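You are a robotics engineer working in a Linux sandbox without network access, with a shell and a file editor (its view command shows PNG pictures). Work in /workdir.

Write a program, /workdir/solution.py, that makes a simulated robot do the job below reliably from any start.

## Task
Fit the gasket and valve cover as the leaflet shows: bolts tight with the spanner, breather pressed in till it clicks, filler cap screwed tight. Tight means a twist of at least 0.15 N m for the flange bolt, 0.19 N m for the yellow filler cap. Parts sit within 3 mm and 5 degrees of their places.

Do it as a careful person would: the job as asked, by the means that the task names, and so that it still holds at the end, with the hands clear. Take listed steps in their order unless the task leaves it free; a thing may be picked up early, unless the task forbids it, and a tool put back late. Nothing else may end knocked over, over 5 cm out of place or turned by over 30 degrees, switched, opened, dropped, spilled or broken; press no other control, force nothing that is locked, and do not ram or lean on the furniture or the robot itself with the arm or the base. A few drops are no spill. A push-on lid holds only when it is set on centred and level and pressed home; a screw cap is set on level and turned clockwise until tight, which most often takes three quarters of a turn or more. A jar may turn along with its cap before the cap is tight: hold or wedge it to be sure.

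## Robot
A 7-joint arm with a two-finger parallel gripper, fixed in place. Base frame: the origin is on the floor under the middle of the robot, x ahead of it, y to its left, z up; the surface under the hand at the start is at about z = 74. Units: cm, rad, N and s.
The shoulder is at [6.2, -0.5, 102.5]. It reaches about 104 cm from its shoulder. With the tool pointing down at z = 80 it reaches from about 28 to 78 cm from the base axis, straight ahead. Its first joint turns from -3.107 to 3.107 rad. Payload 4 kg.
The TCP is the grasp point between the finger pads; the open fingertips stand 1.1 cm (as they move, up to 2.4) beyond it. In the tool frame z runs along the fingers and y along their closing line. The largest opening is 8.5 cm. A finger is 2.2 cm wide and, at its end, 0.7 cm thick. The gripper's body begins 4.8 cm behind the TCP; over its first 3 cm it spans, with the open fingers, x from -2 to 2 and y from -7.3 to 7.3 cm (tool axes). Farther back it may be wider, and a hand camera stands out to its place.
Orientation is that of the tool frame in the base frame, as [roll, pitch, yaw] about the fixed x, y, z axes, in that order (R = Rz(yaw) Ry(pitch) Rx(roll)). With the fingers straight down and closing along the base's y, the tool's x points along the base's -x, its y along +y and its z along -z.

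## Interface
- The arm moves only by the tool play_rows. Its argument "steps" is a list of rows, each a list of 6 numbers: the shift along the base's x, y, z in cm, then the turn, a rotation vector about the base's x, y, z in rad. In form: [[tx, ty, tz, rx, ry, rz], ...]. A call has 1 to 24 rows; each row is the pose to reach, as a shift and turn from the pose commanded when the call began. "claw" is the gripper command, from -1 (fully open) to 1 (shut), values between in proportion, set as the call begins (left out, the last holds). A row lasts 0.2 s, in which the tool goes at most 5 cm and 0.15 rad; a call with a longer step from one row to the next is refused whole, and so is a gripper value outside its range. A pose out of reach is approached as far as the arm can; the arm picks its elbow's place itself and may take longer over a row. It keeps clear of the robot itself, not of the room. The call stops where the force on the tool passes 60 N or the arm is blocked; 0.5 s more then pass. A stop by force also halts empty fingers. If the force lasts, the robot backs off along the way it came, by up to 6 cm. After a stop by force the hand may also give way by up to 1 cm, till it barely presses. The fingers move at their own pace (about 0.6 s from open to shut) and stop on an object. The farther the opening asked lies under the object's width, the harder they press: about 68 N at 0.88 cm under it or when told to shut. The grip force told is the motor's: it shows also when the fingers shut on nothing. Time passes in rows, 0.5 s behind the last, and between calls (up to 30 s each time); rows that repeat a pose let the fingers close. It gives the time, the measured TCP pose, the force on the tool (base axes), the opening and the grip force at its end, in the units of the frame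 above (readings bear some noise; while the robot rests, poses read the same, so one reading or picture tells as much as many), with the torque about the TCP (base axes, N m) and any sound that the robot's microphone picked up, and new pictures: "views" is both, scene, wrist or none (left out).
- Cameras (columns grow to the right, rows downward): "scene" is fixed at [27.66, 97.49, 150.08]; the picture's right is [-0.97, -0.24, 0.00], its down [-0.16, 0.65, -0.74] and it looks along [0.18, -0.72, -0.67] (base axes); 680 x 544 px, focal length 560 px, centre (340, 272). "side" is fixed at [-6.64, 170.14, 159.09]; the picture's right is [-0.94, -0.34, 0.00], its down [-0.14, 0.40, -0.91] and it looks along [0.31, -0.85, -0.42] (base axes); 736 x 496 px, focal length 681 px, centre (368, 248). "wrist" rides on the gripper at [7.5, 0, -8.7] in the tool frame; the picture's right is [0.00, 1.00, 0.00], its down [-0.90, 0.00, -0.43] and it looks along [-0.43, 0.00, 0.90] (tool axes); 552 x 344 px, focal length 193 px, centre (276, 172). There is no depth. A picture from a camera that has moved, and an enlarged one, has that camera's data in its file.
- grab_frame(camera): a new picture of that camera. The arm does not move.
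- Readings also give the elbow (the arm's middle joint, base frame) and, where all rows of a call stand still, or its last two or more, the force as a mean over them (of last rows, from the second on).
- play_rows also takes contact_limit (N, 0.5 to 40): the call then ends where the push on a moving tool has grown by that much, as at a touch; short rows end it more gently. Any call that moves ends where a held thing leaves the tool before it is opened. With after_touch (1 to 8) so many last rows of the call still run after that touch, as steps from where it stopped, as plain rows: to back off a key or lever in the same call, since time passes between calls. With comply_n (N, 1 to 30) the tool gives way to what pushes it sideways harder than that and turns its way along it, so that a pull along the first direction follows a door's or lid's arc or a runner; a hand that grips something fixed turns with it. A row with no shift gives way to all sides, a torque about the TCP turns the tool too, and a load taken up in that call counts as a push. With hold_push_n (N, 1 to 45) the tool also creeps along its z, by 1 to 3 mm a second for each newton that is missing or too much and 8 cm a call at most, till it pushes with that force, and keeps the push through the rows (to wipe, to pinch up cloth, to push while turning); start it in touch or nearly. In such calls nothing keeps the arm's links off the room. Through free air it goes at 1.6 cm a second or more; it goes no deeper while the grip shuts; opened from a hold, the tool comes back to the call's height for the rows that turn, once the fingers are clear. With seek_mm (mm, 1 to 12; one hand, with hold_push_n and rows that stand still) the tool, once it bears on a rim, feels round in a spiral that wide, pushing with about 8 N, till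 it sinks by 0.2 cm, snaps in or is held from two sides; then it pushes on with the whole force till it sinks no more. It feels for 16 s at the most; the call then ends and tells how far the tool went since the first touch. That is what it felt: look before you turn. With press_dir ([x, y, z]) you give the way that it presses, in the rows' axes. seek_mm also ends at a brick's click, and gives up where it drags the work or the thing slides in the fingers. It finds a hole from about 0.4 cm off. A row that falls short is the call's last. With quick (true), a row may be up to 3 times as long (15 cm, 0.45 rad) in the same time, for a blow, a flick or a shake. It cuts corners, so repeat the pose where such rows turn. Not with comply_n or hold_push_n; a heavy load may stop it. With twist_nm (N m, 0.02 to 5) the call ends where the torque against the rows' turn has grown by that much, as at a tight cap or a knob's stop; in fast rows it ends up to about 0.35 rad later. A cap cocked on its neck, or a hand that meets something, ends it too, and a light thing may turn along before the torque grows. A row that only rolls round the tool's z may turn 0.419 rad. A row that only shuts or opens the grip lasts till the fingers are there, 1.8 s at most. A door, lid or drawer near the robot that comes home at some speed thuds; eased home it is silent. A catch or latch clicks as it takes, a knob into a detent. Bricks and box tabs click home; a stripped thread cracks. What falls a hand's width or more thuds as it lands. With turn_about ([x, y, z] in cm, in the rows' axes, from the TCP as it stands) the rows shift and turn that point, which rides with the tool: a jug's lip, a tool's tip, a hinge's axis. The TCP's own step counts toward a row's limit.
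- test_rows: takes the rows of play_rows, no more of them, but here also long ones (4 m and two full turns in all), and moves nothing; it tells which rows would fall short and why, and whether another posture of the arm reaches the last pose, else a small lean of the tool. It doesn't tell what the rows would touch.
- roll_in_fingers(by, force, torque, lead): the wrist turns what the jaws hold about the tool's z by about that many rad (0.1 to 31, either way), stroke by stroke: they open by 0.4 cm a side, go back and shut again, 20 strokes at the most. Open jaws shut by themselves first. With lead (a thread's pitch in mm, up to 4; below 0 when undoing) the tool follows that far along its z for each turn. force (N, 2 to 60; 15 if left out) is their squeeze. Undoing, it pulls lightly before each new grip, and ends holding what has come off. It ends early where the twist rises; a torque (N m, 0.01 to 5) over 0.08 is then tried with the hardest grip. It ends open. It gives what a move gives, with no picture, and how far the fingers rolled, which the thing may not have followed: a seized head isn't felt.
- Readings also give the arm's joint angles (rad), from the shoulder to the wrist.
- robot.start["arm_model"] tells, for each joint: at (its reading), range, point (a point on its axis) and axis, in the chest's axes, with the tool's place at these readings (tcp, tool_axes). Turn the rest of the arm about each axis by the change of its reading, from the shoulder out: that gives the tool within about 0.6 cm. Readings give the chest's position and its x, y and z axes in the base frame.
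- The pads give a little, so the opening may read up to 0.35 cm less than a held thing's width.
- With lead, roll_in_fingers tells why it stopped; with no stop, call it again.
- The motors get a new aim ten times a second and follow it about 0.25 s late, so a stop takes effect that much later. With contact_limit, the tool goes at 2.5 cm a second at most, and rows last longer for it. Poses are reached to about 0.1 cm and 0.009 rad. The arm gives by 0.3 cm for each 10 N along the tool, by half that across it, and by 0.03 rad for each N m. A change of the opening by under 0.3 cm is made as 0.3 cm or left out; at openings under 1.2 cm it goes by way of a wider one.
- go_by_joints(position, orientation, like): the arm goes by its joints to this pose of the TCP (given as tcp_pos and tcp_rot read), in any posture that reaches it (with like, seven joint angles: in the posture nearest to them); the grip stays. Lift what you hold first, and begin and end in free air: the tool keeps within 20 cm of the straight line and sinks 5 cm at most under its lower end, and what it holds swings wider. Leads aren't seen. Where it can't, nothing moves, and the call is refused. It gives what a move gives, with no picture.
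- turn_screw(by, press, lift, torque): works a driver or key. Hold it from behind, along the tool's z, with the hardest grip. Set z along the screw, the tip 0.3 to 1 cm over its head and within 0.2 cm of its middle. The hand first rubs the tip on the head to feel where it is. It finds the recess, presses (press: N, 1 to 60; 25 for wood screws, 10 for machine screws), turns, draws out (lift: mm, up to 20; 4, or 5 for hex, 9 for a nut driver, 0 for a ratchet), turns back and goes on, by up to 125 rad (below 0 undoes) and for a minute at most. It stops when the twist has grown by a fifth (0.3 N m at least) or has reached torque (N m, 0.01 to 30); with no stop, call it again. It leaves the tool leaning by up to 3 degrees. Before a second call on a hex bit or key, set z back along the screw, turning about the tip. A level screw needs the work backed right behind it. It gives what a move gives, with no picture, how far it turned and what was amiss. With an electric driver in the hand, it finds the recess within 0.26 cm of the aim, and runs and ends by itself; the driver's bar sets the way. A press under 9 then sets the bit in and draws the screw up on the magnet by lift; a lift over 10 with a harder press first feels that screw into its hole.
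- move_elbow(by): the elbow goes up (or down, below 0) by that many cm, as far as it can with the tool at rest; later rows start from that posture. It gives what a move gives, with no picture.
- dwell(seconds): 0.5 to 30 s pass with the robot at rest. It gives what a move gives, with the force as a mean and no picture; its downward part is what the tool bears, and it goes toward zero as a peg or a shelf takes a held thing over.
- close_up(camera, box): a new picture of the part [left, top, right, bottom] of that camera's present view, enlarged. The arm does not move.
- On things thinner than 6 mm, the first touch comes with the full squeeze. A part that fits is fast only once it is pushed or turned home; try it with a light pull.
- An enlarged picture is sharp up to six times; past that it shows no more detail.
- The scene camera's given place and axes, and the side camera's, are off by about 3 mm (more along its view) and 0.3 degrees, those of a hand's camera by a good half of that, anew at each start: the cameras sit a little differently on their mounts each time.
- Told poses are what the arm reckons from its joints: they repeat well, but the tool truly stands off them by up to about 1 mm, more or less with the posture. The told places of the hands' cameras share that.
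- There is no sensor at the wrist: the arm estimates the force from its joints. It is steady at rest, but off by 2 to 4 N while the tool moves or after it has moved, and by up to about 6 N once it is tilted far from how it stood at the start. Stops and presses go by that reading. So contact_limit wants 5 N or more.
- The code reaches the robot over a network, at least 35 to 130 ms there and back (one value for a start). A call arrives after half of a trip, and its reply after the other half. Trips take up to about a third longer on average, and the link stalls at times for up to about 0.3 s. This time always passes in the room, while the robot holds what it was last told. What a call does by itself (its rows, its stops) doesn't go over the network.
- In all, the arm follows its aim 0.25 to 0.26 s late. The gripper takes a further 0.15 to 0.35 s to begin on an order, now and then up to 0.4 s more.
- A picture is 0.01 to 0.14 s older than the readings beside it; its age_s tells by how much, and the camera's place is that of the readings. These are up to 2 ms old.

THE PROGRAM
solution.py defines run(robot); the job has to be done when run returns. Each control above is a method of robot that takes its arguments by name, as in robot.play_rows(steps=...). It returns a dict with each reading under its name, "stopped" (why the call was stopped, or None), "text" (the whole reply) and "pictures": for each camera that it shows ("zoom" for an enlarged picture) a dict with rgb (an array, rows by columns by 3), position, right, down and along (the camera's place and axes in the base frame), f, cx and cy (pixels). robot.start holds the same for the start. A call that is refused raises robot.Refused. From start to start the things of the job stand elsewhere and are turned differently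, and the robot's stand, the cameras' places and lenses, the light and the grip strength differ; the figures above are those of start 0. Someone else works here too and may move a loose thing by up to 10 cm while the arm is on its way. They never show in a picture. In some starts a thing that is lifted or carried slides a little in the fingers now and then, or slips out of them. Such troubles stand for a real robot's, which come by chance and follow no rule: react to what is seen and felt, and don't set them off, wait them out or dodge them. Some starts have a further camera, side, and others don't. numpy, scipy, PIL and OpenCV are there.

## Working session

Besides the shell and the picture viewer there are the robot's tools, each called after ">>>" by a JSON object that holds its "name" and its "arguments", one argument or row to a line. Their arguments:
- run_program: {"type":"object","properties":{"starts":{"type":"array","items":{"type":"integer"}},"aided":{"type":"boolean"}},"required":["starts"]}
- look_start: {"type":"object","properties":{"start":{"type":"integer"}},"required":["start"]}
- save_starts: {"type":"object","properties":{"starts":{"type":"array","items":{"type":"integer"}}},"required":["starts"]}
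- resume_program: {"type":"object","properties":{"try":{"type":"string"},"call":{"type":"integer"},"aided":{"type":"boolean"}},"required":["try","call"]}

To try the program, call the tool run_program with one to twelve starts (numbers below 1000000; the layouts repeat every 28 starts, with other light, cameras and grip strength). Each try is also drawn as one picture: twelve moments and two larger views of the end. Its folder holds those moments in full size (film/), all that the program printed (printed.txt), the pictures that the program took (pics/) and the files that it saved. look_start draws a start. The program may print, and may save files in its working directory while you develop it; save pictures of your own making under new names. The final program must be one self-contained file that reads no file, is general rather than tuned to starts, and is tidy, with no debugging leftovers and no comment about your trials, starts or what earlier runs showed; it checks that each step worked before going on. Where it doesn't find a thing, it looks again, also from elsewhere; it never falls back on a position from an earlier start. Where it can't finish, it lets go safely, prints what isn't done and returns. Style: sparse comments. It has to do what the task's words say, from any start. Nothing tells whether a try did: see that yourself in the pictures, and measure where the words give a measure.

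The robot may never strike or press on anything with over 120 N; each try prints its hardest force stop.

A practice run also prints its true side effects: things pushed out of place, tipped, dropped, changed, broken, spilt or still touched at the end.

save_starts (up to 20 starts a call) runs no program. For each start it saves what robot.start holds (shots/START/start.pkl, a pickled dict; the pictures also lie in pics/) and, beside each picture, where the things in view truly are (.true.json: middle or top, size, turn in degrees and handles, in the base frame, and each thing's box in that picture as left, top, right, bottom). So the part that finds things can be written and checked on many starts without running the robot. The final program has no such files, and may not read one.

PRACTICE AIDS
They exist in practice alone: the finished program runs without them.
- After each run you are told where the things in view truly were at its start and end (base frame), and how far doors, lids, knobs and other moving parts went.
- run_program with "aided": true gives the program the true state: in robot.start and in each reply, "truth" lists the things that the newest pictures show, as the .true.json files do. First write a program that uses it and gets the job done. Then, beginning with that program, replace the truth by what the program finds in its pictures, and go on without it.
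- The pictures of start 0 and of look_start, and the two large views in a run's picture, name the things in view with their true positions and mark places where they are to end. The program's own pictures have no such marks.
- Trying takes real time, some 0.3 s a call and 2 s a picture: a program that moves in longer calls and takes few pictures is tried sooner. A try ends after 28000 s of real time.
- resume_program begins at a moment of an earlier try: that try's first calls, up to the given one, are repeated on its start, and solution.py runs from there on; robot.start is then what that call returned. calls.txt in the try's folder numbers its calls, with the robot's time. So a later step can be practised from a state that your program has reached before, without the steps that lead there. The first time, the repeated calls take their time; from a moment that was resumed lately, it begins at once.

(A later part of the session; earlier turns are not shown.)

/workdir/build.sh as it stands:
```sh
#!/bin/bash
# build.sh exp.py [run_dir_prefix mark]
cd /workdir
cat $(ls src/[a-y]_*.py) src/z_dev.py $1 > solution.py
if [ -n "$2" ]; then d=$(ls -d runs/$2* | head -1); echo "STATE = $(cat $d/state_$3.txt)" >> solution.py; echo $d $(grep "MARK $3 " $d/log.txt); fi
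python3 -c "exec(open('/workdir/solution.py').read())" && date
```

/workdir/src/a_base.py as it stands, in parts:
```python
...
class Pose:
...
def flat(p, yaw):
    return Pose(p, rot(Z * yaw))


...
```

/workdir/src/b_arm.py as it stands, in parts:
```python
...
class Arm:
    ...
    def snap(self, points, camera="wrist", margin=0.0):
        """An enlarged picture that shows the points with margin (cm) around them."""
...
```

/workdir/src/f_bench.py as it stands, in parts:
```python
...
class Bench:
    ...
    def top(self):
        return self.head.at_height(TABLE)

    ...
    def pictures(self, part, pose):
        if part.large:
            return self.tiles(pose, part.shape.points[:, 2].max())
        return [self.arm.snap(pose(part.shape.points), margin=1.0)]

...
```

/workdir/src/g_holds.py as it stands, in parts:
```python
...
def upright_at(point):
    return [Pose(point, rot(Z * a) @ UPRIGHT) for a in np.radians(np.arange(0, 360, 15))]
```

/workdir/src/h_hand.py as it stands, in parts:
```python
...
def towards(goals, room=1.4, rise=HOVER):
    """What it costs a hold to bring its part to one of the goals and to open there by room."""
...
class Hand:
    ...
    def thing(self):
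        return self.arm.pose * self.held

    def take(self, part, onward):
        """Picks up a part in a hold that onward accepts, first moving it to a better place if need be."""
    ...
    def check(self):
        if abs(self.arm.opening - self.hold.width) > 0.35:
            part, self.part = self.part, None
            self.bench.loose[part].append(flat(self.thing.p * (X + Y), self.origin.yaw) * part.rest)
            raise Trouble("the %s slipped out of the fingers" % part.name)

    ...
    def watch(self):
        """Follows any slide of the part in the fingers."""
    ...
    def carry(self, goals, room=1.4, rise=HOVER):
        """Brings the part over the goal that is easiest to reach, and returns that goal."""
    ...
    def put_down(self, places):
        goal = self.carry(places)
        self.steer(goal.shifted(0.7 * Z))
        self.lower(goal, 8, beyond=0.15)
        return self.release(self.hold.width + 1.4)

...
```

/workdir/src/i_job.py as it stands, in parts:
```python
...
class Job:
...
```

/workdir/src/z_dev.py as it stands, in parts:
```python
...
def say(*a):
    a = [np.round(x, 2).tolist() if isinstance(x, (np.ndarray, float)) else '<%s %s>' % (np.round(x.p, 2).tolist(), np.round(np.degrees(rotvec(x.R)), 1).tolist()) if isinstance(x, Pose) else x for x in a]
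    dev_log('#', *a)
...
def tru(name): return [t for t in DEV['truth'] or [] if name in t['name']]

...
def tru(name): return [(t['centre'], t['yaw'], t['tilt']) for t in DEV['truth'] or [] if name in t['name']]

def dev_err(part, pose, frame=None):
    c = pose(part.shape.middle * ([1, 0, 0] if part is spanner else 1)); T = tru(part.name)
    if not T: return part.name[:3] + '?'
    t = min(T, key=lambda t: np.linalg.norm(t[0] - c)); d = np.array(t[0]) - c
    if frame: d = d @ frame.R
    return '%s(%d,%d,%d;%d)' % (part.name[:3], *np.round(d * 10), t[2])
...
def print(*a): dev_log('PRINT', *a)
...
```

```bash
cd /workdir && grep -B8 'TROUBLE.*slipped' runs/021_start9/log.txt | tail -9 | cut -c1-330; echo; grep -B6 'TROUBLE' runs/021_start25/log.txt | cut -c1-330 | head -24; echo;  grep -B6 'TROUBLE' runs/021_start12/log.txt | cut -c1-330 | head -16
```

```text
# grasp spanner 4 0.6 2.6 hover <[-0.04, -0.07, 0.0] [0.0, 0.0, -0.3]> 0.64
523 1375.5 play {'contact_limit': 10} [54.36, -14.82, 77.71] [-3.14, 0.601, -1.582] F [-0.2, -0.1, -0.6] T [0.21, 0.04, -0.02] o 2.6 0.1   settle/grasp q [-0.586, 1.002, 0.014, 1.342, -0.541, 1.215, -0.686]
524 1377.1 play {'claw': 1.0} [54.36, -14.82, 77.71] [-3.14, 0.601, -1.582] F [-0.5, 0.0, -0.7] T [0.19, 0.03, -0.03] o 1.0 61.6  ['mean force: [-0.4, -0.12, -0.57]'] grip/grasp q [-0.586, 1.002, 0.014, 1.342, -0.541, 1.215, -0.686]
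PIC 140 wrist ['sighted', 'grasp', 'take', 'take_spanner']
# sighted spanner <[0.06, 0.05, -0.03] [0.5, 0.2, 0.4]> 0.78 0.16 prior spa(0,0,0;0)
526 1379.5 play {'contact_limit': 25} [54.38, -14.87, 81.74] [-3.14, 0.601, -1.582] F [0.2, -0.8, -2.3] T [0.31, 0.09, -0.19] o 1.0 62.6   grasp/take q [-0.583, 0.935, 0.021, 1.332, -0.531, 1.281, -0.723]
527 1381.5 go_b {} [59.43, 3.82, 89.45] [3.037, 0.639, -1.546] F [1.1, 4.3, -0.9] T [-0.12, 0.19, 0.07] o 0.0 50.0 the held thing left the tool ['heard: thud', 'stopped: the held thing left the tool; the commanded pose is now the measured one'] swing/go q [-0.264, 0.857, -0.024, 1.244, -0.569, 1.384, -1.059]
PRINT tighten bolt 1: the spanner slipped out of the fingers
# TROUBLE tighten bolt 1 the spanner slipped out of the fingers

# sighted spanner <[-0.02, -0.02, 0.09] [-0.4, -9.1, 0.3]> 0.47 0.14 prior spa(0,0,5;26)
# SLID spa(-2,0,6;26)
365 1289.3 play {'contact_limit': 10} [73.85, 15.56, 88.9] [3.119, -0.148, 2.352] F [-0.3, -1.2, -0.5] T [-0.15, -0.03, 0.09] o 1.03 65.9  ['out of reach, approached as far as the arm can: row 3 (row 3: joint 4 at its end (1 is at the shoulder); short by 0.9 cm and 0.122 rad)'] settle/steer q [0.164, 1.321, -0.01, 0.038, -0.129,
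PIC 85 wrist ['tighten', 'f', 'attempt', 'run']
# hex [-0.03, -0.05, 0.83] -0.41 0.96 2.68 spanner spa(1,-1,-6;15)
PRINT tighten bolt 4: row 1 steps farther than a row can; nothing moved
# TROUBLE tighten bolt 4 row 1 steps farther than a row can; nothing moved
--
389 1342.0 play {'claw': 1.0} [44.47, -14.56, 77.85] [3.141, 0.3, -1.573] F [-1.3, -0.6, 0.1] T [-0.22, -0.24, -0.04] o 1.03 65.8  ['mean force: [-1.23, -0.5, 0.2]'] grip/grasp q [-0.557, 0.731, 0.0, 1.838, -0.372, 0.77, -0.724]
PIC 90 wrist ['sighted', 'grasp', 'take', 'take_spanner']
# sighted spanner <[0.03, 0.0, -0.01] [0.2, 0.6, 0.1]> 0.83 0.06 prior spa(0,1,0;0)
391 1344.6 play {'contact_limit': 25} [44.44, -14.62, 81.79] [-3.142, 0.3, -1.574] F [-0.5, -1.8, -3.3] T [0.25, 0.09, 0.04] o 1.03 66.1   grasp/take q [-0.545, 0.651, 0.019, 1.815, -0.351, 0.867, -0.759]
392 1348.6 go_b {} [56.83, -2.79, 89.05] [-3.065, 0.087, 0.19] F [0.1, 1.0, -1.2] T [-0.05, 0.11, 0.02] o 0.0 53.5 the held thing left the tool ['stopped: the held thing left the tool; the commanded pose is now the measured one'] swing/go q [-0.101, 0.686, -0.023, 1.393, -0.04, 1.168, 0.288]
PRINT tighten bolt 4: the spanner slipped out of the fingers
# TROUBLE tighten bolt 4 the spanner slipped out of the fingers
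393 1350.4 play {'claw': 0.72} [56.82, -2.97, 89.03] [-3.067, 0.088, 0.183] F [-0.4, 0.3, -1.9] T [-0.3, 0.01, 0.01] o 1.21 0.1  ['mean force: [-0.2, 0.49, -1.78]'] grip/let_go q [-0.103, 0.686, -0.021, 1.393, -0.04, 1.168, 0.284]
394 1352.4 play {'contact_limit': 25} [56.79, -2.97, 92.02] [-3.067, 0.088, 0.183] F [0.5, -0.9, -3.0] T [0.13, 0.13, -0.18] o 1.21 0.1   let_go/attempt q [-0.103, 0.651, -0.021, 1.353, -0.038, 1.241, 0.281]
MARK 15rr 394 tighten bolt 4 cpu 51
PRINT tighten bolt 4: a place cannot be looked at
# TROUBLE tighten bolt 4 a place cannot be looked at

# sighted spanner <[-0.03, 0.0, -0.01] [0.0, -2.2, -0.1]> 0.45 0.3 prior spa(-1,1,5;1)
# SLID spa(-1,1,5;1)
344 1255.8 play {} [68.65, 3.03, 89.4] [3.131, -0.073, 1.588] F [-1.3, 13.2, -9.2] T [-0.11, -0.23, 0.27] o 1.06 73.0   tighten/f q [0.033, 0.873, 0.058, 0.995, -0.122, 1.267, 1.627]
MARK 14 344 tighten bolt 3 cpu 48
345 1260.2 go_b {} [64.25, 5.96, 92.9] [3.082, -0.095, 0.756] F [2.4, 1.0, -0.5] T [0.09, -0.1, 0.14] o 1.09 72.6 the arm was blocked ['stopped: the arm was blocked; the commanded pose is now the measured one'] swing/go q [0.117, 0.667, 0.042, 1.292, -0.042, 1.073, 0.686]
PRINT tighten bolt 3: the arm was stopped on its way: the arm was blocked; the commanded pose is now the measured one
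# TROUBLE tighten bolt 3 the arm was stopped on its way: the arm was blocked; the commanded pose is now the measured one
--
# sighted spanner <[0.12, 0.02, -0.43] [0.5, -2.0, -0.5]> 0.61 0.12 prior spa(-1,1,5;4)
# SLID spa(-3,1,10;4)
493 1491.5 play {} [69.9, 14.71, 88.71] [3.121, -0.265, 1.826] F [-3.2, 17.5, -14.5] T [-0.35, -0.11, 0.14] o 1.06 72.9   tighten/f q [0.049, 0.991, -0.148, 0.813, -0.145, 1.356, 1.724]
MARK 16 493 put the spanner back cpu 54
494 1493.3 play {} [69.85, 14.89, 89.78] [-3.122, -0.285, 1.8] F [2.3, 0.9, 0.5] T [0.31, -0.17, -0.11] o 1.09 73.1 stopped in row 3: the arm was blocked  go/go q [0.049, 1.021, -0.157, 0.723, -0.148, 1.452, 1.689]
PRINT put the spanner back: the arm could not rise
# TROUBLE put the spanner back the arm could not rise
--
```

```bash
cd /workdir && awk '/MARK 12 /,/MARK 13 /' runs/021_start16/log.txt | grep PIC | head -9; python3 dev/pv.py 21_16 $(awk '/MARK 12 /,/MARK 13 /' runs/021_start16/log.txt | grep PIC | head -9 | tail -6| cut -d' ' -f2) -c 2 -k 1.5
```

```text
PIC 65 wrist ['pictures', 'measure', 'locate', 'take']
PIC 66 wrist ['pictures', 'measure', 'locate', 'take']
PIC 67 wrist ['pictures', 'grasp', 'take', 'take_spanner']
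PIC 68 wrist ['sighted', 'grasp', 'take', 'take_spanner']
PIC 69 wrist ['sighted', 'watch', 'carry', 'tighten']
PIC 70 wrist ['tighten', 'f', 'attempt', 'run']
PIC 71 wrist ['sighted', 'watch', 'tighten', 'f']
PIC 72 wrist ['tighten', 'f', 'attempt', 'run']
PIC 73 wrist ['sighted', 'watch', 'tighten', 'f']
```

View /workdir/dev/v.png

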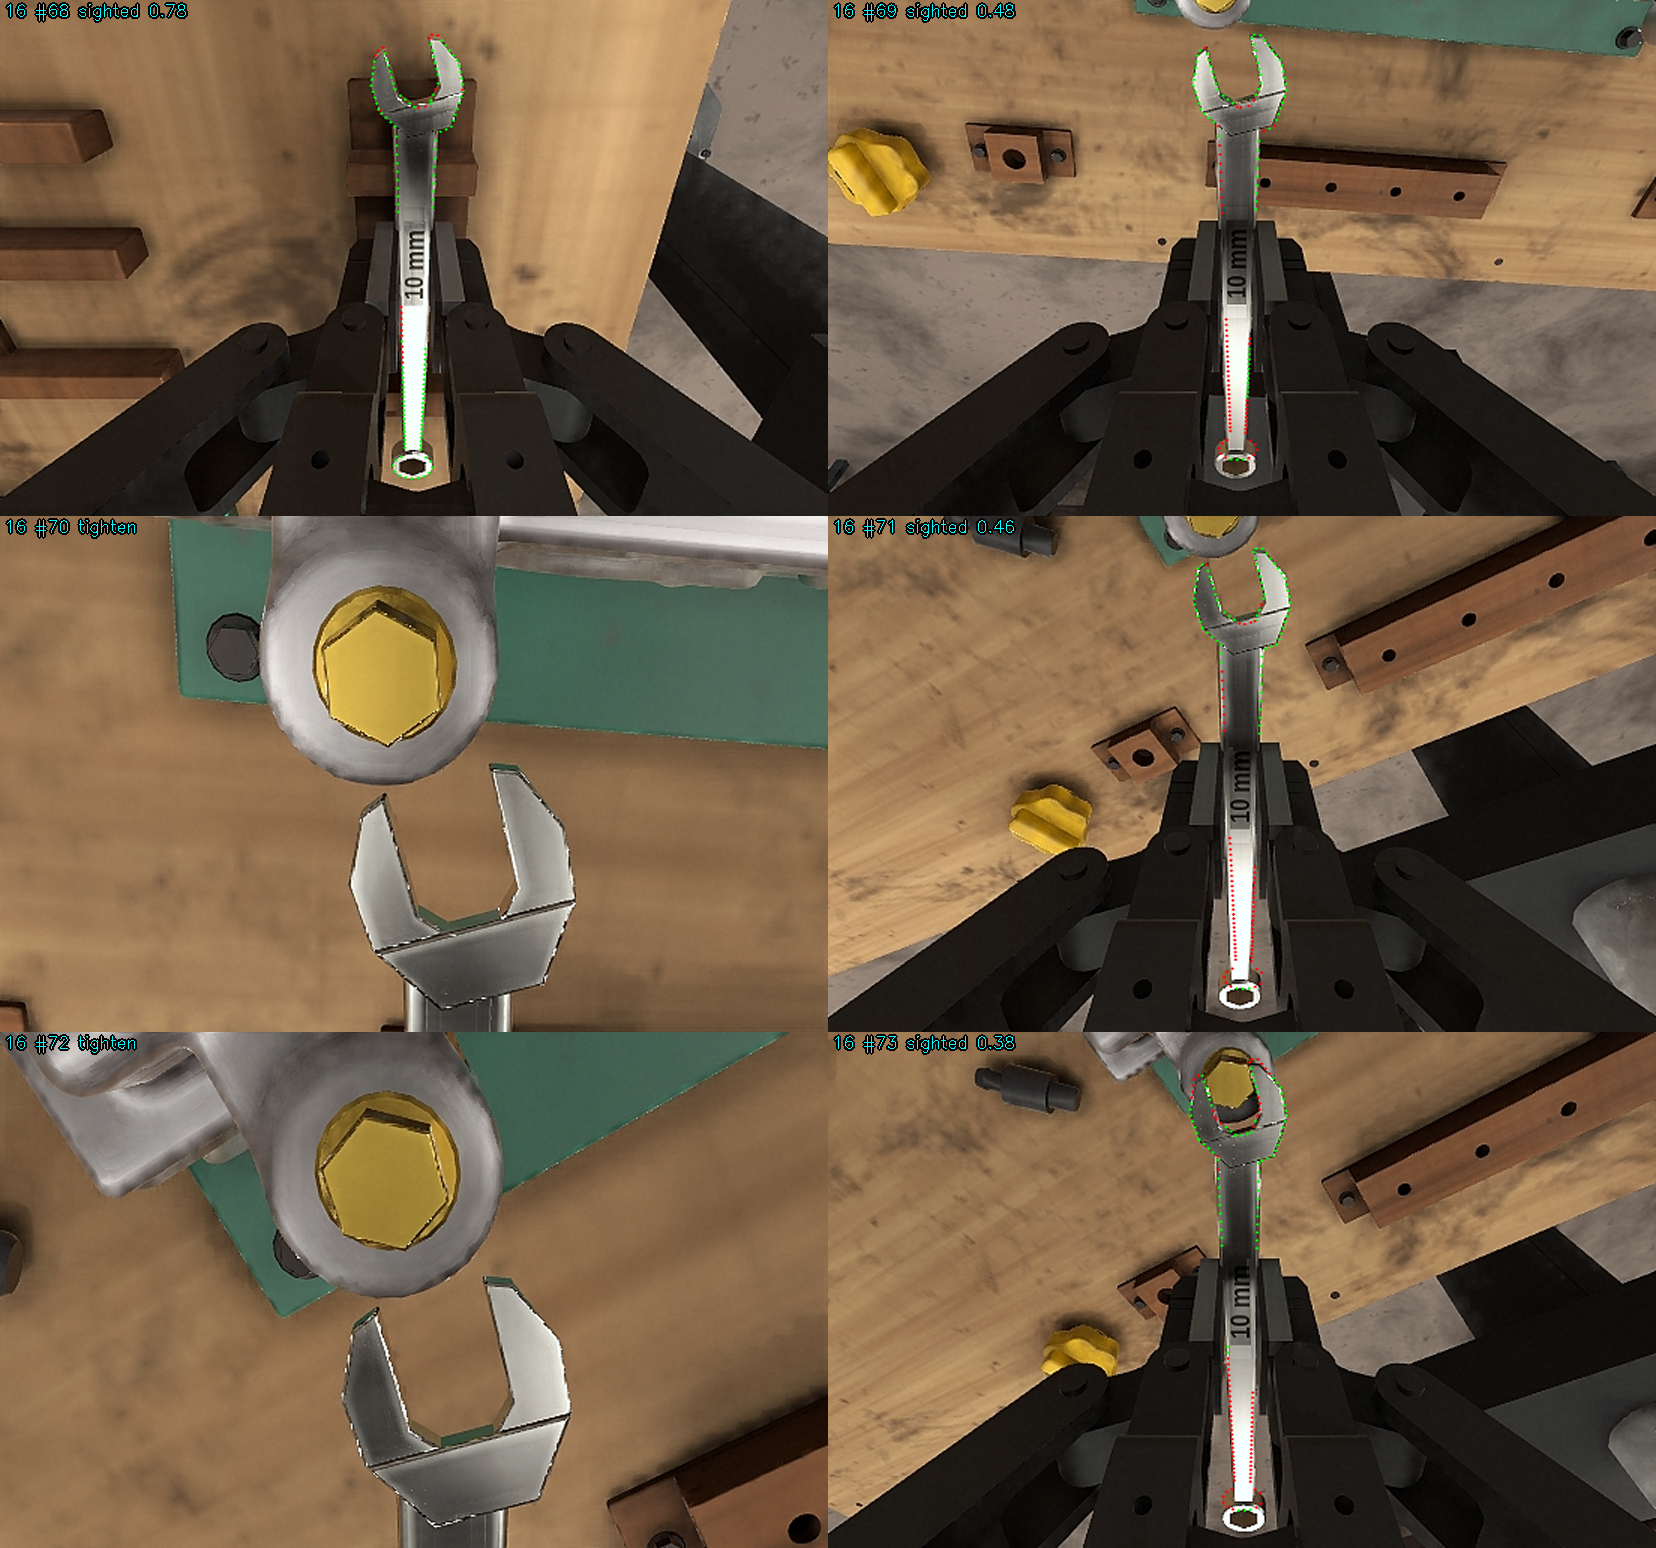

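```bash
cd /workdir && for s in 25 12 9; do echo == $s; grep -E '^(# (sighted|grasp|TROUBLE|aim|laid))' runs/021_start$s/log.txt | awk '/grasp spanner/{n=0} /sighted spanner/{n++; if(n>2) next} {print}' | sed -E 's/# sighted (\w+) .*> ([0-9.]+) ([0-9.]+) prior/\1 \2 \3/; s/# grasp (\w+) ([0-9]+).*/| G\2/; s/# aim (\S+).*/aim \1/; s/# laid.*//' | tr '\n' ' ' | tr '|' '\n' | cut -c1-200; done
```

```text
== 25

 G0 gasket 0.87 0.13 gas(0,0,0;0)  
 G7 cover 0.81 0.25 cov(-1,0,0;0)  
 G0 bolt 0.82 0.07 bol(0,0,0;85) bolt 0.87 0.04 bol(0,0,0;0) aim bol(0,0,0;0) 
 G37 bolt 0.98 0.15 bol(1,0,0;85) bolt 0.95 0.04 bol(2,0,0;0) aim bol(0,0,1;0) 
 G16 bolt 0.85 0.03 bol(0,0,0;85) bolt 1.0 0.02 bol(0,0,0;0) aim bol(0,0,0;0) 
 G1 
 G2 bolt 0.98 0.02 bol(0,0,0;85) bolt 0.94 0.05 bol(1,0,0;0) aim bol(0,0,0;0) 
 G0 spanner 0.85 0.04 spa(0,1,0;0) spanner 0.52 0.04 spa(0,1,0;3) # TROUBLE tighten bolt 4 row 1 steps farther than a row can; nothing moved 
 G1 spanner 0.83 0.06 spa(0,1,0;0) # TROUBLE tighten bolt 4 the spanner slipped out of the fingers # TROUBLE tighten bolt 4 a place cannot be looked at 
== 12

 G0 gasket 0.86 0.1 gas(1,0,0;0)  
 G6 cover 0.66 0.26 cov(1,0,0;0)  
 G0 bolt 0.98 0.03 bol(0,0,0;85) bolt 0.91 0.02 bol(1,0,0;0) aim bol(0,0,1;0) 
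 G187 bolt 0.99 0.08 bol(0,0,0;85) bolt 1.0 0.03 bol(1,0,0;2) aim bol(0,0,0;2) 
 G317 bolt 0.93 0.12 bol(1,0,-2;85) bolt 0.86 0.04 bol(1,0,-1;1) aim bol(-1,1,0;1) 
 G1 
 G2 bolt 0.97 0.02 bol(0,0,0;85) bolt 0.95 0.07 bol(1,0,1;1) aim bol(0,0,1;1) 
 G0 spanner 0.83 0.09 spa(0,1,0;0) spanner 0.6 0.11 spa(1,1,0;3) # TROUBLE tighten bolt 3 the arm was stopped on its way: the arm was blocked; the commanded pose is now the measured one 
 G0 spanner 0.85 0.09 spa(1,1,0;0) spanner 0.48 0.14 spa(1,1,0;3) # TROUBLE put the spanner back the arm could not rise # TROUBLE put the spanner back the spanner was not found # TROUBLE put the spann
== 9

 G0 gasket 0.91 0.17 gas(0,-1,1;0)  
 G7 # TROUBLE lay the cover the cover slipped out of the fingers 
 G7 cover 0.81 0.14 cov(1,0,0;0)  
 G0 bolt 0.98 0.15 bol(1,0,1;82) bolt 1.0 0.05 bol(2,0,1;3) aim bol(1,1,1;3) 
 G2 bolt 0.92 0.04 bol(0,0,0;85) bolt 0.98 0.04 bol(0,1,1;0) aim bol(0,-1,-1;0) 
 G34 # TROUBLE insert bolt 3 the bolt was not gripped 
 G34 # TROUBLE insert bolt 3 the bolt was not gripped 
 G86 bolt 0.96 0.05 bol(1,0,-2;90) bolt 0.97 0.03 bol(0,1,-2;1) aim bol(0,-2,1;1) 
 G1 
 G2 bolt 0.89 0.03 bol(0,0,0;85) bolt 0.87 0.09 bol(0,0,1;0) aim bol(0,1,3;1) 
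 G4 spanner 0.81 0.07 spa(0,0,0;0) spanner 0.61 0.08 spa(0,1,0;4) # TROUBLE tighten bolt 1 a bolt did not come tight 
 G4 spanner 0.77 0.1 spa(0,0,0;1) spanner 0.64 0.04 spa(0,-1,0;4) # TROUBLE tighten bolt 1 a bolt did not come tight 
 G4 spanner 0.78 0.16 spa(0,0,0;0) # TROUBLE tighten bolt 1 the spanner slipped out of the fingers 
```

```bash
cd /workdir && cat > exp/slips.py <<'EOF'
def _watch(self):
    self.check()
    part, arm = self.part, self.arm
    if part.large: self.bench.pictures(part, self.thing)
    elif part is spanner:
        arm.snap(self.thing.p, margin=1.4); arm.snap(self.thing([-14.8,0,0]), margin=1.4)
    else: arm.snap(self.thing(part.shape.points), margin=1.2)
    say('W', dev_err(part, self.thing), arm.opening)
Hand.watch = _watch
def _sighted(self, guess):
    _watch(self); return guess, 0
Hand.sighted = _sighted
def _steps(self):
    def trip(part):
        hand, bench = self.hand, self.bench
        mid = bench.top([-13, 22 if part is not gasket else -10, 7.5])
        goals = upright_at(mid) if part.round else [flat(mid - 2*Z, a) * Pose(-part.shape.middle*X) for a in np.arange(12) * np.pi / 6]
        hand.take(part, towards(goals))
        origin = hand.origin
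        try:
            hand.watch()
            hand.carry(goals)
            hand.put_down([origin])
        except Trouble:
            self.arm.snap(self.arm.pose.p, 'scene', 15); say('LIES', tru(part.name)); raise
    return [("head", self.bench.find_head), ("survey", self.bench.survey)] + [(p.name, partial(trip, p)) for _ in range(3) for p in (breather, cap, bolt, spanner)]
Job.steps = _steps
_attempt = Job.attempt
def _att(self, name, step, tries=1):
    try: _attempt(self, name, step, 1)
    except Exception as e: say('EXC', repr(e))
    return True
Job.attempt = _att
EOF
./build.sh exp/slips.py
```

```text
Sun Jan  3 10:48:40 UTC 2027
```

>>> {"name": "run_program", "arguments": {
  "starts": [9,25,0,1,2,3,4,5,6,7],
  "aided": true
}}

```text
start 9: the program ran to its end; ended at 611 s after 324 calls; force stops 0; side effects: none; picture: runs/022_start9/film.png
truly, at the start (base frame, cm): cork gasket middle [71.0, -15.5, 75.5], turned -90.0 degrees; small valve cover middle [74.4, 41.1, 76.7], turned 8.0 degrees; flange bolt middle [54.5, 39.5, 74.7], turned 43.0 degrees; flange bolt middle [53.8, 44.7, 74.5], turned -100.0 degrees; flange bolt middle [46.9, 38.9, 74.4], turned -91.0 degrees; flange bolt middle [60.1, 26.1, 74.5], turned -144.0 degrees; breather valve middle [51.2, 55.5, 74.9], turned 102.0 degrees; yellow filler cap middle [50.4, 26.1, 75.7], turned -125.0 degrees; combination spanner middle [54.5, -12.0, 75.8], turned -90.0 degrees
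truly, at the end (base frame, cm): cork gasket middle [71.0, -15.5, 75.5], turned -90.0 degrees; small valve cover middle [74.4, 41.1, 76.7], turned 8.0 degrees; flange bolt middle [54.5, 39.5, 74.7], turned 43.0 degrees; flange bolt middle [53.8, 44.7, 74.5], turned -100.0 degrees; flange bolt middle [46.9, 38.9, 74.4], turned -93.0 degrees; flange bolt middle [60.1, 26.1, 74.5], turned -144.0 degrees; breather valve middle [50.7, 55.7, 74.9], turned -168.0 degrees; yellow filler cap middle [50.5, 26.2, 75.7], turned -125.0 degrees; combination spanner middle [59.7, 10.5, 74.3], turned -76.0 degrees
DONE 3 the filler cap was not gripped; 7 the filler cap was not gripped; 9 the spanner slipped out of the fingers; 11 the filler cap was not gripped; 13 the spanner slipped out of the fingers

start 25: the program ran to its end; ended at 664 s after 319 calls; force stops 0; side effects: none; picture: runs/022_start25/film.png
truly, at the start (base frame, cm): cork gasket middle [61.0, -15.5, 75.5], turned -90.0 degrees; small valve cover middle [67.3, 44.2, 76.7], turned 79.0 degrees; flange bolt middle [50.2, 7.8, 74.5], turned 100.0 degrees; flange bolt middle [48.0, 13.3, 74.5], turned 178.0 degrees; flange bolt middle [40.6, 1.8, 74.5], turned -158.0 degrees; flange bolt middle [45.9, 27.7, 74.5], turned -143.0 degrees; breather valve middle [41.3, 42.8, 74.9], turned -21.0 degrees; yellow filler cap middle [49.4, 43.7, 75.7], turned 70.0 degrees; combination spanner middle [44.5, -12.0, 75.8], turned -90.0 degrees
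truly, at the end (base frame, cm): cork gasket middle [61.0, -15.5, 75.5], turned -90.0 degrees; small valve cover middle [67.3, 44.2, 76.7], turned 79.0 degrees; flange bolt middle [50.2, 7.8, 74.5], turned 100.0 degrees; flange bolt middle [48.0, 13.3, 74.5], turned 178.0 degrees; flange bolt middle [49.6, 38.9, 74.5], turned -126.0 degrees; flange bolt middle [45.9, 27.7, 74.5], turned -143.0 degrees; breather valve middle [44.9, 42.4, 74.9], turned -91.0 degrees; yellow filler cap middle [49.6, 43.9, 75.7], turned 70.0 degrees; combination spanner middle [45.9, -12.8, 75.8], turned -85.0 degrees
DONE 2 the breather slipped out of the fingers; 3 the filler cap was not gripped; 4 the bolt cannot be brought to its place; 5 the spanner slipped out of the fingers; 7 the filler cap was not gripped; 8 the bolt cannot be brought to its place; 9 the spanner was not gripped; 11 the filler cap was not gripped; 13 the spanner was not gripped

start 0: the program ran to its end; ended at 618 s after 337 calls; force stops 0; side effects: none; picture: runs/022_start0/film.png
truly, at the start (base frame, cm): cork gasket middle [61.0, -15.5, 75.5], turned -90.0 degrees; small valve cover middle [69.2, 46.9, 76.7], turned -96.0 degrees; flange bolt middle [38.5, 38.8, 74.5], turned 159.0 degrees; flange bolt middle [53.8, 51.8, 74.5], turned -82.0 degrees; flange bolt middle [37.3, 21.7, 74.5], turned -129.0 degrees; flange bolt middle [52.2, 36.7, 74.5], turned 111.0 degrees; breather valve middle [43.6, 3.3, 75.0], turned -87.0 degrees; yellow filler cap middle [51.6, 61.7, 75.7], turned 63.0 degrees; combination spanner middle [44.5, -12.0, 75.8], turned -90.0 degrees
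truly, at the end (base frame, cm): cork gasket middle [61.0, -15.5, 75.5], turned -90.0 degrees; small valve cover middle [69.2, 46.9, 76.7], turned -96.0 degrees; flange bolt middle [38.5, 39.0, 74.5], turned 161.0 degrees; flange bolt middle [53.8, 51.8, 74.5], turned -82.0 degrees; flange bolt middle [37.3, 21.7, 74.5], turned -129.0 degrees; flange bolt middle [52.2, 36.7, 74.5], turned 111.0 degrees; breather valve middle [43.7, 3.3, 75.0], turned -50.0 degrees; yellow filler cap middle [56.6, 60.5, 75.7], turned 64.0 degrees; combination spanner middle [44.5, -12.0, 75.8], turned -90.0 degrees
DONE 7 the filler cap is no longer where it was; 11 the filler cap was not gripped

start 1: the program ran to its end; ended at 639 s after 336 calls; force stops 0; side effects: none; picture: runs/022_start1/film.png
truly, at the start (base frame, cm): cork gasket middle [61.0, -10.5, 75.5], turned -90.0 degrees; small valve cover middle [58.2, 62.7, 76.7], turned 112.0 degrees; flange bolt middle [40.2, 59.4, 74.5], turned -169.0 degrees; flange bolt middle [48.3, 22.1, 74.5], turned -128.0 degrees; flange bolt middle [39.6, 4.6, 74.5], turned -102.0 degrees; flange bolt middle [51.8, 29.9, 74.9], turned -179.0 degrees; breather valve middle [45.5, 35.6, 74.9], turned -65.0 degrees; yellow filler cap middle [56.5, 41.7, 75.7], turned -95.0 degrees; combination spanner middle [44.5, -7.0, 75.8], turned -90.0 degrees
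truly, at the end (base frame, cm): cork gasket middle [61.0, -10.5, 75.5], turned -90.0 degrees; small valve cover middle [58.2, 62.7, 76.7], turned 112.0 degrees; flange bolt middle [40.2, 59.4, 74.5], turned -169.0 degrees; flange bolt middle [48.3, 22.1, 74.5], turned -128.0 degrees; flange bolt middle [39.6, 4.6, 74.5], turned -104.0 degrees; flange bolt middle [51.8, 29.9, 74.9], turned -179.0 degrees; breather valve middle [45.7, 35.6, 74.9], turned 25.0 degrees; yellow filler cap middle [51.0, 47.5, 75.7], turned -91.0 degrees; combination spanner middle [49.0, 40.0, 75.2], turned -21.0 degrees
DONE 3 the filler cap is no longer where it was; 7 the filler cap was not gripped; 9 the spanner slipped out of the fingers; 11 the filler cap was not gripped; 13 the spanner was not gripped

start 2: the program ran to its end; ended at 642 s after 314 calls; force stops 0; side effects: none; picture: runs/022_start2/film.png
truly, at the start (base frame, cm): cork gasket middle [66.0, -25.5, 75.5], turned -90.0 degrees; small valve cover middle [71.0, 34.9, 76.7], turned 72.0 degrees; flange bolt middle [47.6, 30.6, 74.5], turned 86.0 degrees; flange bolt middle [43.7, -7.1, 74.5], turned -90.0 degrees; flange bolt middle [54.9, 0.4, 74.5], turned -138.0 degrees; flange bolt middle [53.1, 18.1, 74.5], turned -165.0 degrees; breather valve middle [44.5, 22.6, 74.9], turned -76.0 degrees; yellow filler cap middle [49.7, 50.1, 75.7], turned 68.0 degrees
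truly, at the end (base frame, cm): cork gasket middle [66.0, -25.5, 75.5], turned -90.0 degrees; small valve cover middle [71.0, 34.9, 76.7], turned 72.0 degrees; flange bolt middle [47.6, 30.6, 74.5], turned 86.0 degrees; flange bolt middle [43.7, -7.1, 74.5], turned -90.0 degrees; flange bolt middle [54.9, 0.4, 74.5], turned -138.0 degrees; flange bolt middle [53.2, 18.0, 74.5], turned -163.0 degrees; breather valve middle [45.1, 22.7, 74.9], turned 14.0 degrees; yellow filler cap middle [49.8, 50.2, 75.7], turned 68.0 degrees; combination spanner middle [49.6, -22.0, 75.8], turned -90.0 degrees
DONE 3 the filler cap was not gripped; 7 the filler cap was not gripped; 11 the filler cap was not gripped

start 3: the program ran to its end; ended at 662 s after 341 calls; force stops 0; side effects: none; picture: runs/022_start3/film.png
truly, at the start (base frame, cm): cork gasket middle [66.0, -5.5, 75.5], turned -90.0 degrees; small valve cover middle [68.7, 53.0, 76.7], turned 71.0 degrees; flange bolt middle [51.3, 12.5, 74.5], turned -114.0 degrees; flange bolt middle [53.7, 58.8, 74.5], turned -152.0 degrees; flange bolt middle [55.9, 26.4, 74.5], turned -175.0 degrees; flange bolt middle [52.7, 37.8, 74.5], turned 167.0 degrees; breather valve middle [54.1, 47.1, 74.9], turned -180.0 degrees; yellow filler cap middle [43.8, 39.5, 75.7], turned -80.0 degrees
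truly, at the end (base frame, cm): cork gasket middle [66.0, -5.5, 75.5], turned -90.0 degrees; small valve cover middle [68.7, 53.0, 76.7], turned 71.0 degrees; flange bolt middle [48.8, 7.9, 74.5], turned 31.0 degrees; flange bolt middle [53.7, 58.8, 74.5], turned -152.0 degrees; flange bolt middle [55.9, 26.4, 74.5], turned -175.0 degrees; flange bolt middle [52.7, 37.8, 74.5], turned 167.0 degrees; breather valve middle [54.2, 47.7, 74.9], turned 90.0 degrees; yellow filler cap middle [43.9, 39.6, 75.7], turned -79.0 degrees; combination spanner middle [56.0, 18.7, 74.8], turned 54.0 degrees
DONE 3 the filler cap was not gripped; 7 the filler cap was not gripped; 9 the spanner slipped out of the fingers; 11 the filler cap was not gripped

start 4: the program ran to its end; ended at 658 s after 331 calls; force stops 0; side effects: none; picture: runs/022_start4/film.png
truly, at the start (base frame, cm): cork gasket middle [61.0, -20.5, 75.5], turned -90.0 degrees; small valve cover middle [65.0, 35.0, 76.7], turned 175.0 degrees; flange bolt middle [47.6, 6.3, 74.5], turned -161.0 degrees; flange bolt middle [51.9, 6.8, 74.5], turned -22.0 degrees; flange bolt middle [50.5, 22.2, 74.5], turned 134.0 degrees; flange bolt middle [39.4, 17.4, 74.5], turned -157.0 degrees; breather valve middle [40.2, 36.0, 74.9], turned 101.0 degrees; yellow filler cap middle [42.8, 25.4, 75.7], turned 51.0 degrees
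truly, at the end (base frame, cm): cork gasket middle [61.0, -20.5, 75.5], turned -90.0 degrees; small valve cover middle [65.0, 35.0, 76.7], turned 175.0 degrees; flange bolt middle [47.6, 6.3, 74.5], turned -161.0 degrees; flange bolt middle [51.9, 6.8, 74.5], turned -22.0 degrees; flange bolt middle [50.5, 22.2, 74.5], turned 134.0 degrees; flange bolt middle [39.4, 17.4, 74.5], turned -173.0 degrees; breather valve middle [39.9, 36.0, 74.9], turned -169.0 degrees; yellow filler cap middle [42.8, 25.4, 75.7], turned 51.0 degrees; combination spanner middle [44.5, -17.2, 75.8], turned -90.0 degrees
DONE 3 the filler cap was not gripped; 7 the filler cap was not gripped; 11 the filler cap was not gripped

start 5: the program ran to its end; ended at 598 s after 328 calls; force stops 0; side effects: none; picture: runs/022_start5/film.png
truly, at the start (base frame, cm): cork gasket middle [66.0, -10.5, 75.5], turned -90.0 degrees; small valve cover middle [67.9, 52.4, 76.7], turned -104.0 degrees; flange bolt middle [42.3, 19.9, 74.3], turned -175.0 degrees; flange bolt middle [44.5, 38.3, 74.5], turned 157.0 degrees; flange bolt middle [43.6, 8.6, 74.5], turned 43.0 degrees; flange bolt middle [46.0, 30.4, 74.5], turned 178.0 degrees; breather valve middle [46.8, 35.8, 74.9], turned -130.0 degrees; yellow filler cap middle [46.9, 56.8, 75.7], turned -176.0 degrees; combination spanner middle [49.5, -7.0, 75.8], turned -90.0 degrees
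truly, at the end (base frame, cm): cork gasket middle [66.0, -10.5, 75.5], turned -90.0 degrees; small valve cover middle [67.9, 52.4, 76.7], turned -104.0 degrees; flange bolt middle [42.3, 19.9, 74.3], turned -175.0 degrees; flange bolt middle [42.4, 37.2, 74.5], turned 145.0 degrees; flange bolt middle [43.6, 8.6, 74.5], turned 43.0 degrees; flange bolt middle [46.0, 30.5, 74.5], turned 178.0 degrees; breather valve middle [54.1, 41.9, 76.3], turned 49.0 degrees; yellow filler cap middle [46.9, 56.7, 75.7], turned -176.0 degrees; combination spanner middle [49.5, -7.0, 75.8], turned -91.0 degrees; leaflet middle [89.0, 13.9, 87.3], turned -102.0 degrees
DONE 2 the breather cannot be brought to its place; 6 the breather cannot be reached; 10 the breather cannot be reached

start 6: the program ran to its end; ended at 704 s after 339 calls; force stops 0; side effects: none; picture: runs/022_start6/film.png
truly, at the start (base frame, cm): cork gasket middle [51.0, -0.5, 75.5], turned -90.0 degrees; small valve cover middle [52.8, 66.0, 76.7], turned 89.0 degrees; flange bolt middle [58.5, 45.3, 74.9], turned 62.0 degrees; flange bolt middle [44.9, 47.8, 74.5], turned 93.0 degrees; flange bolt middle [50.4, 14.7, 74.5], turned -68.0 degrees; flange bolt middle [29.4, 18.1, 74.5], turned -96.0 degrees; breather valve middle [30.8, 62.8, 74.9], turned 104.0 degrees; yellow filler cap middle [39.7, 31.7, 75.7], turned 64.0 degrees; combination spanner middle [34.5, 3.0, 75.8], turned -90.0 degrees
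truly, at the end (base frame, cm): cork gasket middle [51.0, -0.5, 75.5], turned -90.0 degrees; small valve cover middle [52.8, 66.0, 76.7], turned 89.0 degrees; flange bolt middle [58.5, 45.3, 74.9], turned 62.0 degrees; flange bolt middle [44.9, 47.8, 74.5], turned 93.0 degrees; flange bolt middle [28.7, 16.4, 74.5], turned 87.0 degrees; breather valve middle [30.3, 62.7, 74.9], turned -165.0 degrees; yellow filler cap middle [36.6, 13.8, 75.7], turned 80.0 degrees; combination spanner middle [34.5, 2.7, 75.8], turned -90.0 degrees
DONE 3 the filler cap slipped out of the fingers; 7 the filler cap slipped out of the fingers; 11 the filler cap was not gripped; 12 the bolt was not gripped

start 7: the program ran to its end; ended at 628 s after 322 calls; force stops 0; side effects: none; picture: runs/022_start7/film.png
truly, at the start (base frame, cm): cork gasket middle [66.0, -15.5, 75.5], turned -90.0 degrees; small valve cover middle [68.2, 36.8, 76.7], turned -179.0 degrees; flange bolt middle [44.0, 39.5, 74.5], turned 162.0 degrees; flange bolt middle [44.0, 4.0, 74.5], turned -161.0 degrees; flange bolt middle [52.7, 1.0, 74.5], turned 130.0 degrees; flange bolt middle [56.2, 18.4, 74.5], turned 49.0 degrees; breather valve middle [49.5, 52.2, 74.9], turned -73.0 degrees; yellow filler cap middle [65.4, 51.1, 75.7], turned 41.0 degrees; combination spanner middle [49.5, -12.0, 75.8], turned -90.0 degrees
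truly, at the end (base frame, cm): cork gasket middle [66.0, -15.5, 75.5], turned -90.0 degrees; small valve cover middle [68.2, 36.8, 76.7], turned -179.0 degrees; flange bolt middle [43.9, 39.5, 74.5], turned 162.0 degrees; flange bolt middle [51.9, 28.6, 74.5], turned 86.0 degrees; flange bolt middle [52.7, 1.0, 74.5], turned 130.0 degrees; flange bolt middle [56.2, 18.4, 74.5], turned 49.0 degrees; breather valve middle [49.7, 51.5, 74.9], turned 17.0 degrees; yellow filler cap middle [65.5, 51.2, 75.7], turned 41.0 degrees; combination spanner middle [49.6, -12.5, 75.8], turned -89.0 degrees
DONE 3 the filler cap was not gripped; 7 the filler cap was not gripped; 8 the bolt slipped out of the fingers; 11 the filler cap was not gripped
```

```bash
cd /workdir && for s in 9 25 0 1 2 3 4 5 6 7; do echo -n "== $s"; grep -E '^(# (W|grasp|TROUBLE|LIES|EXC))' runs/022_start$s/log.txt | sed -E 's/# W \w+(\S+) .*/\1/; s/# grasp (...)[a-z ]* ([0-9]+).*/| \1\2/; s/# TROUBLE.*slipped.*/DROP/; s/# TROUBLE.*/T/; s/# LIES.*//' | tr -d '\n' | sed 's/)(/ /g; s/;[0-9]*//g' | cut -c1-600; echo; done; grep -B4 'TROUBLE.*cap was not gr' runs/022_start2/log.txt | head -3 | cut -c1-250
```

```text
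== 9| bre0(0,1,1 0,1,0 0,0,-1 0,0,1)| fil0T| bol0(0,0,-1 0,1,-1 2,-1,0 0,1,-1)| spa0(0,0,0 0,1,0 0,0,0 0,0,0)| bre0(0,0,0 0,0,0 0,0,0 1,0,0)| fil0T| bol0(1,0,0 1,0,-1 1,0,1 0,1,-1)| spa0(0,0,0 0,0,0 0,0,0 0,0,0)DROP| bre0(0,0,0 1,0,0 1,0,-1 0,1,-1)| fil0T| bol0(1,0,-1 0,1,-1 1,0,0 0,0,-1)| spa0(0,-1,0 0,0,-8 1,0,-8)DROP

== 25| bre0(-1,0,1 -1,0,0 0,0,0)DROP| fil0T| bol0(0,1,2 0,1,2 -2,0,1)T| spa0(-1,0,0 0,1,0 0,-1,0)DROP| bre77(1,1,0 1,0,-1 0,0,1 1,0,0)| fil0T| bol311(3,0,0 3,0,0 0,-1,2)T| spa0T| bre3(1,0,0 1,0,0 0,0,1 1,0,0)| fil0T| bol53(0,0,0 0,0,0 0,0,1 0,0,0)| spa0T

== 0| bre0(0,-1,1 0,-1,1 0,0,2 0,-1,0)| fil2(0,1,0 0,1,0 0,0,1 0,0,0)| bol2(0,1,0 0,0,0 -1,0,0 0,0,0)| spa0(-1,1,0 0,1,0 -1,0,0 -1,1,1)| bre0(0,-1,1 0,-1,0 0,1,1 0,-2,1)| fil2T| bol0(0,1,0 0,1,0 0,0,1 0,1,0)| spa0(-1,1,0 0,1,0 -1,0,0 -1,1,0)| bre0(0,-1,1 0,-1,1 -1,0,2 0,-1,0)| fil6T| bol2(0,0,0 1,0,0 0,0,1 1,0,-1)| spa0(0,0,0 0,0,0 -1,0,0 -1,0,0)

== 1| bre0(-1,1,1 0,1,1 0,-1,1 -1,1,0)| fil0T| bol0(0,0,0 0,0,0 0,0,0 0,0,-1)| spa0(-1,0,0 0,0,0 0,-1,0 -1,0,0)| bre0(-1,1,0 -1,1,0 -1,0,1 0,1,0)| fil0T| bol0(1,0,0 0,0,0 0,-1,1 1,0,0)| spa0(-1,0,0 0,0,0)DROP| bre0(0,1,0 0,0,0 0,0,1 -1,1,1)| fil0T| bol0(1,0,0 0,0,0 0,0,0 1,0,0)| spa0T

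== 2| bre0(0,0,1 -1,0,0 0,0,0 0,1,0)| fil0T| bol2(0,0,0 0,-1,-1 0,0,0 1,0,0)| spa0(-1,1,0 -1,1,0 0,-1,0 0,1,0)| bre0(0,1,0 0,1,0 0,0,0 0,1,0)| fil0T| bol2(0,0,0 0,0,0 0,0,0 0,0,0)| spa0(0,1,0 0,0,0 -1,0,0 0,1,0)| bre0(0,0,0 0,0,1 0,0,0 0,0,0)| fil0T| bol2(0,0,0 -1,0,0 0,1,-1 0,0,0)| spa0(-1,0,0 0,1,0 -1,-1,0 0,1,0)

== 3| bre3(2,0,1 2,0,1 0,1,1 1,0,1)| fil0T| bol0(1,-1,0 0,0,0 1,-1,0 1,-1,0)| spa0(0,0,0 0,0,0 3,-1,-1 0,-5,-1)| bre3(2,0,0 2,0,-1 0,0,1 1,-1,0)| fil0T| bol0(1,0,0 1,-1,0 1,0,1 1,-1,0)| spa0(0,0,0 -1,0,0)DROP| bre3(2,0,0 1,0,0 1,0,0 1,-1,-1)| fil0T| bol0(1,0,0 0,-1,0 0,1,1 1,-1,0)| spa3(0,-1,-1 0,-1,0 1,-2,-1 0,-1,-1)

== 4| bre0(0,-1,1 0,-1,0 0,0,1 0,-1,1)| fil0T| bol2(0,0,0 0,0,0 0,0,0 0,-1,1)| spa0(0,0,0 -1,0,0 0,0,0 -1,0,0)| bre0(0,-1,0 0,-2,0 0,-1,1 0,-1,0)| fil0T| bol7(1,0,2 -1,0,2 -3,0,0 0,0,3)| spa0(-1,0,0 -1,0,1 0,-1,1 -1,0,0)| bre0(0,-1,0 0,0,1 0,1,1 1,-1,0)| fil0T| bol2(0,0,0 0,-1,0 0,0,0 0,0,0)| spa0(-1,0,0 0,0,0 0,-1,0 -1,-3,-1)

== 5| bre26(-3,1,0 -4,1,0 -1,-1,3)T| fil0(0,-1,0 0,0,0 0,0,0 0,0,0)| bol30(0,1,0 0,0,0 0,0,1 0,0,0)| spa0(-1,1,0 -1,1,0 -1,0,-1 -1,0,0)T| fil0(0,-1,0 1,-1,-1 0,-1,0 0,0,0)| bol101(0,1,0 1,1,0 -1,1,1 0,1,0)| spa0(-1,1,0 0,2,0 -1,0,-1 -1,1,0)T| fil0(0,0,0 1,0,0 0,0,0 0,0,-1)| bol9(0,0,0 0,1,0 0,-1,0 0,1,0)| spa0(0,1,0 -1,1,0 -1,0,0 -1,1,0)

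== 6| bre0(-1,0,-1 -1,0,-1 -1,2,-2 -2,0,-1)| fil1(0,1,0 0,1,0 -1,1,-2)DROP| bol0(1,1,0 0,1,0 -1,1,-1 0,1,0)| spa2(1,1,0 1,1,0 0,0,0 1,-2,0)| bre0(-1,0,-2 -2,0,-1 0,2,-2 -1,0,-1)| fil1(0,0,0 -1,0,0 0,0,0)DROP| bol0(1,0,0 1,0,-40 58,-40,-93 1,0,-40)| spa2(1,0,0 1,0,-41 -45,-491,-77 1,0,-40)| bre0(-1,1,-2 -1,1,-43 -87,109,-117 -1,1,-42)| fil0T| bol0T| spa2(2,1,0 0,1,0 0,0,0 1,1,0)

== 7| bre3(0,0,1 -1,0,0 1,-1,-4 0,-5,-2)| fil6T| bol0(-1,0,0 -1,0,0 -1,1,-1 0,-1,0)| spa0(-1,1,0 -1,1,0 1,-1,-1 -1,-1,-1)| bre3(-1,1,0 0,0,0 -1,1,1 0,-1,-1)| fil6T| bol0(-1,1,0 0,0,-1)DROP| spa0(-1,1,0 -1,1,0 -1,0,0 -1,1,0)| bre3(-1,0,0 -1,0,0 0,0,0 -1,0,-1)| fil6T| bol0(-1,0,0 -1,-1,0 -1,1,-1 -1,0,0)| spa0(-1,1,0 -1,1,0 2,0,-1 -1,-2,-1)

# 63 158.6 play {'contact_limit': 10} [49.75, 50.08, 79.72] [-3.14, 0.0, -2.993] F [-0.7, -0.4, 2.8] T [-0.05, -0.04, -0.02] o 3.0 0.0 stopped in row 3: the force on the tool changed by as much as was asked 
64 159.8 play {'claw': 0.29} [49.76, 50.09, 79.72] [-3.14, 0.0, -2.993] F [-0.5, -0.3, 2.2] T [-0.04, -0.04, 0.0] o 3.0 0.1  ['mean force: [-0.53, -0.31, 2.33]'] grip/grasp q [0.834, 1.087, -0.044, 0.853, 0.044, 1.201, 2.419]
65 161.0 play {} [49.77, 50.1, 83.7] [3.141, 0.0, -2.993] F [0.7, 0.9, 0.0] T [0.01, 0.12, -0.11] o 3.0 0.0   grasp/take q [0.833, 1.047, -0.052, 0.812, 0.047, 1.283, 2.417]
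```

```bash
cd /workdir && cat > dev/drops.py <<'EOF'
import sys,re,glob,numpy as np
for f in sorted(sum([glob.glob('/workdir/runs/%03d_*/log.txt'%int(a)) for a in sys.argv[1:]],[])):
    t0=None;part=None
    for l in open(f):
        m=re.match(r'(\d+) ([\d.]+) (\w+) (\{.*?\}) (\[.*?\])',l)
        if l.startswith('# grasp'): part=l.split()[2];t0=None
        if m:
            p=np.array(eval(m[5]));t=float(m[2])
            if t0 is None and part and 'grip/grasp' in l: t0=t;d=0;pp=p
            elif t0 is not None:
                d+=np.linalg.norm(p-pp);pp=p
                if 'left the tool' in l: print(f.split('/')[3],part,'t %.1f d %.0f'%(t-t0,d),m[3],p,'thud' in l);t0=None;part=None
        if l.startswith('# LIES') and 0: print('    ',l.strip()[:100])
EOF
python3 dev/drops.py 21 22; grep -h -A0 'LIES' runs/022_start{1,3,6,9,25}/log.txt | cut -c1-80
```

```text
021_start25 spanner t 6.6 d 23 go_b [56.83 -2.79 89.05] False
021_start9 cover t 2.7 d 4 play [74.34 41.18 83.97] False
021_start9 spanner t 4.4 d 25 go_b [59.43  3.82 89.45] True
022_start1 spanner t 9.4 d 67 play [51.14 42.02 85.44] False
022_start25 breather t 32.0 d 37 play [40.81 43.06 80.68] False
022_start25 spanner t 15.4 d 124 go_b [ 44.41 -14.13  86.69] True
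022_start3 spanner t 5.3 d 29 go_b [53.19 19.11 87.86] False
022_start6 filler t 17.3 d 65 play [39.69 31.62 82.74] False
022_start6 filler t 14.2 d 49 go_b [40.9  38.34 91.65] True
022_start7 bolt t 10.9 d 35 go_b [50.37 28.38 84.85] True
022_start9 spanner t 17.3 d 133 play [ 54.41 -14.08  78.36] False
022_start9 spanner t 13.6 d 106 go_b [58.39  3.88 88.01] False
# LIES [([49.0, 40.0, 75.2], -21.0, 173)]
--
# LIES [([55.9, 18.7, 74.8], 54.0, 175)]
--
# LIES [([39.6, 31.5, 75.7], 65.0, 0)]
--
# LIES [([41.5, 31.3, 75.8], -85.0, 177)]
--
# LIES [([54.5, -12.1, 75.8], -90.0, 0)]
--
# LIES [([58.8, 10.1, 75.5], -70.0, 171)]
--
# LIES [([45.0, 41.2, 75.0], 85.0, 87)]
--
# LIES [([50.2, 7.8, 74.5], 100.0, 85), ([48.0, 13.3, 74.5], 178.0, 85), ([48.8,
--
# LIES [([45.9, -12.8, 75.8], -85.0, 180)]
--
# LIES [([50.2, 7.8, 74.5], 100.0, 85), ([48.0, 13.3, 74.5], 178.0, 85), ([49.0,
```

```bash
cd /workdir && g(){ awk "/MARK $2 /,/MARK $(($2+1)) /" runs/022_start$1/log.txt | grep 'PIC.*_watch' | cut -d' ' -f2 | head -$3; }; python3 dev/pv.py 22_7 $(g 7 2 4) 22_9 $(g 9 13 4) 22_6 $(g 6 3 3) 22_7 $(g 7 4 3) 21_16 $(awk '/MARK 17 /,/MARK 17r/' runs/021_start16/log.txt | grep 'PIC.*sighted' | cut -d' ' -f2) -c 4 -k 0.8 -raw
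```

```text
(no output)
```

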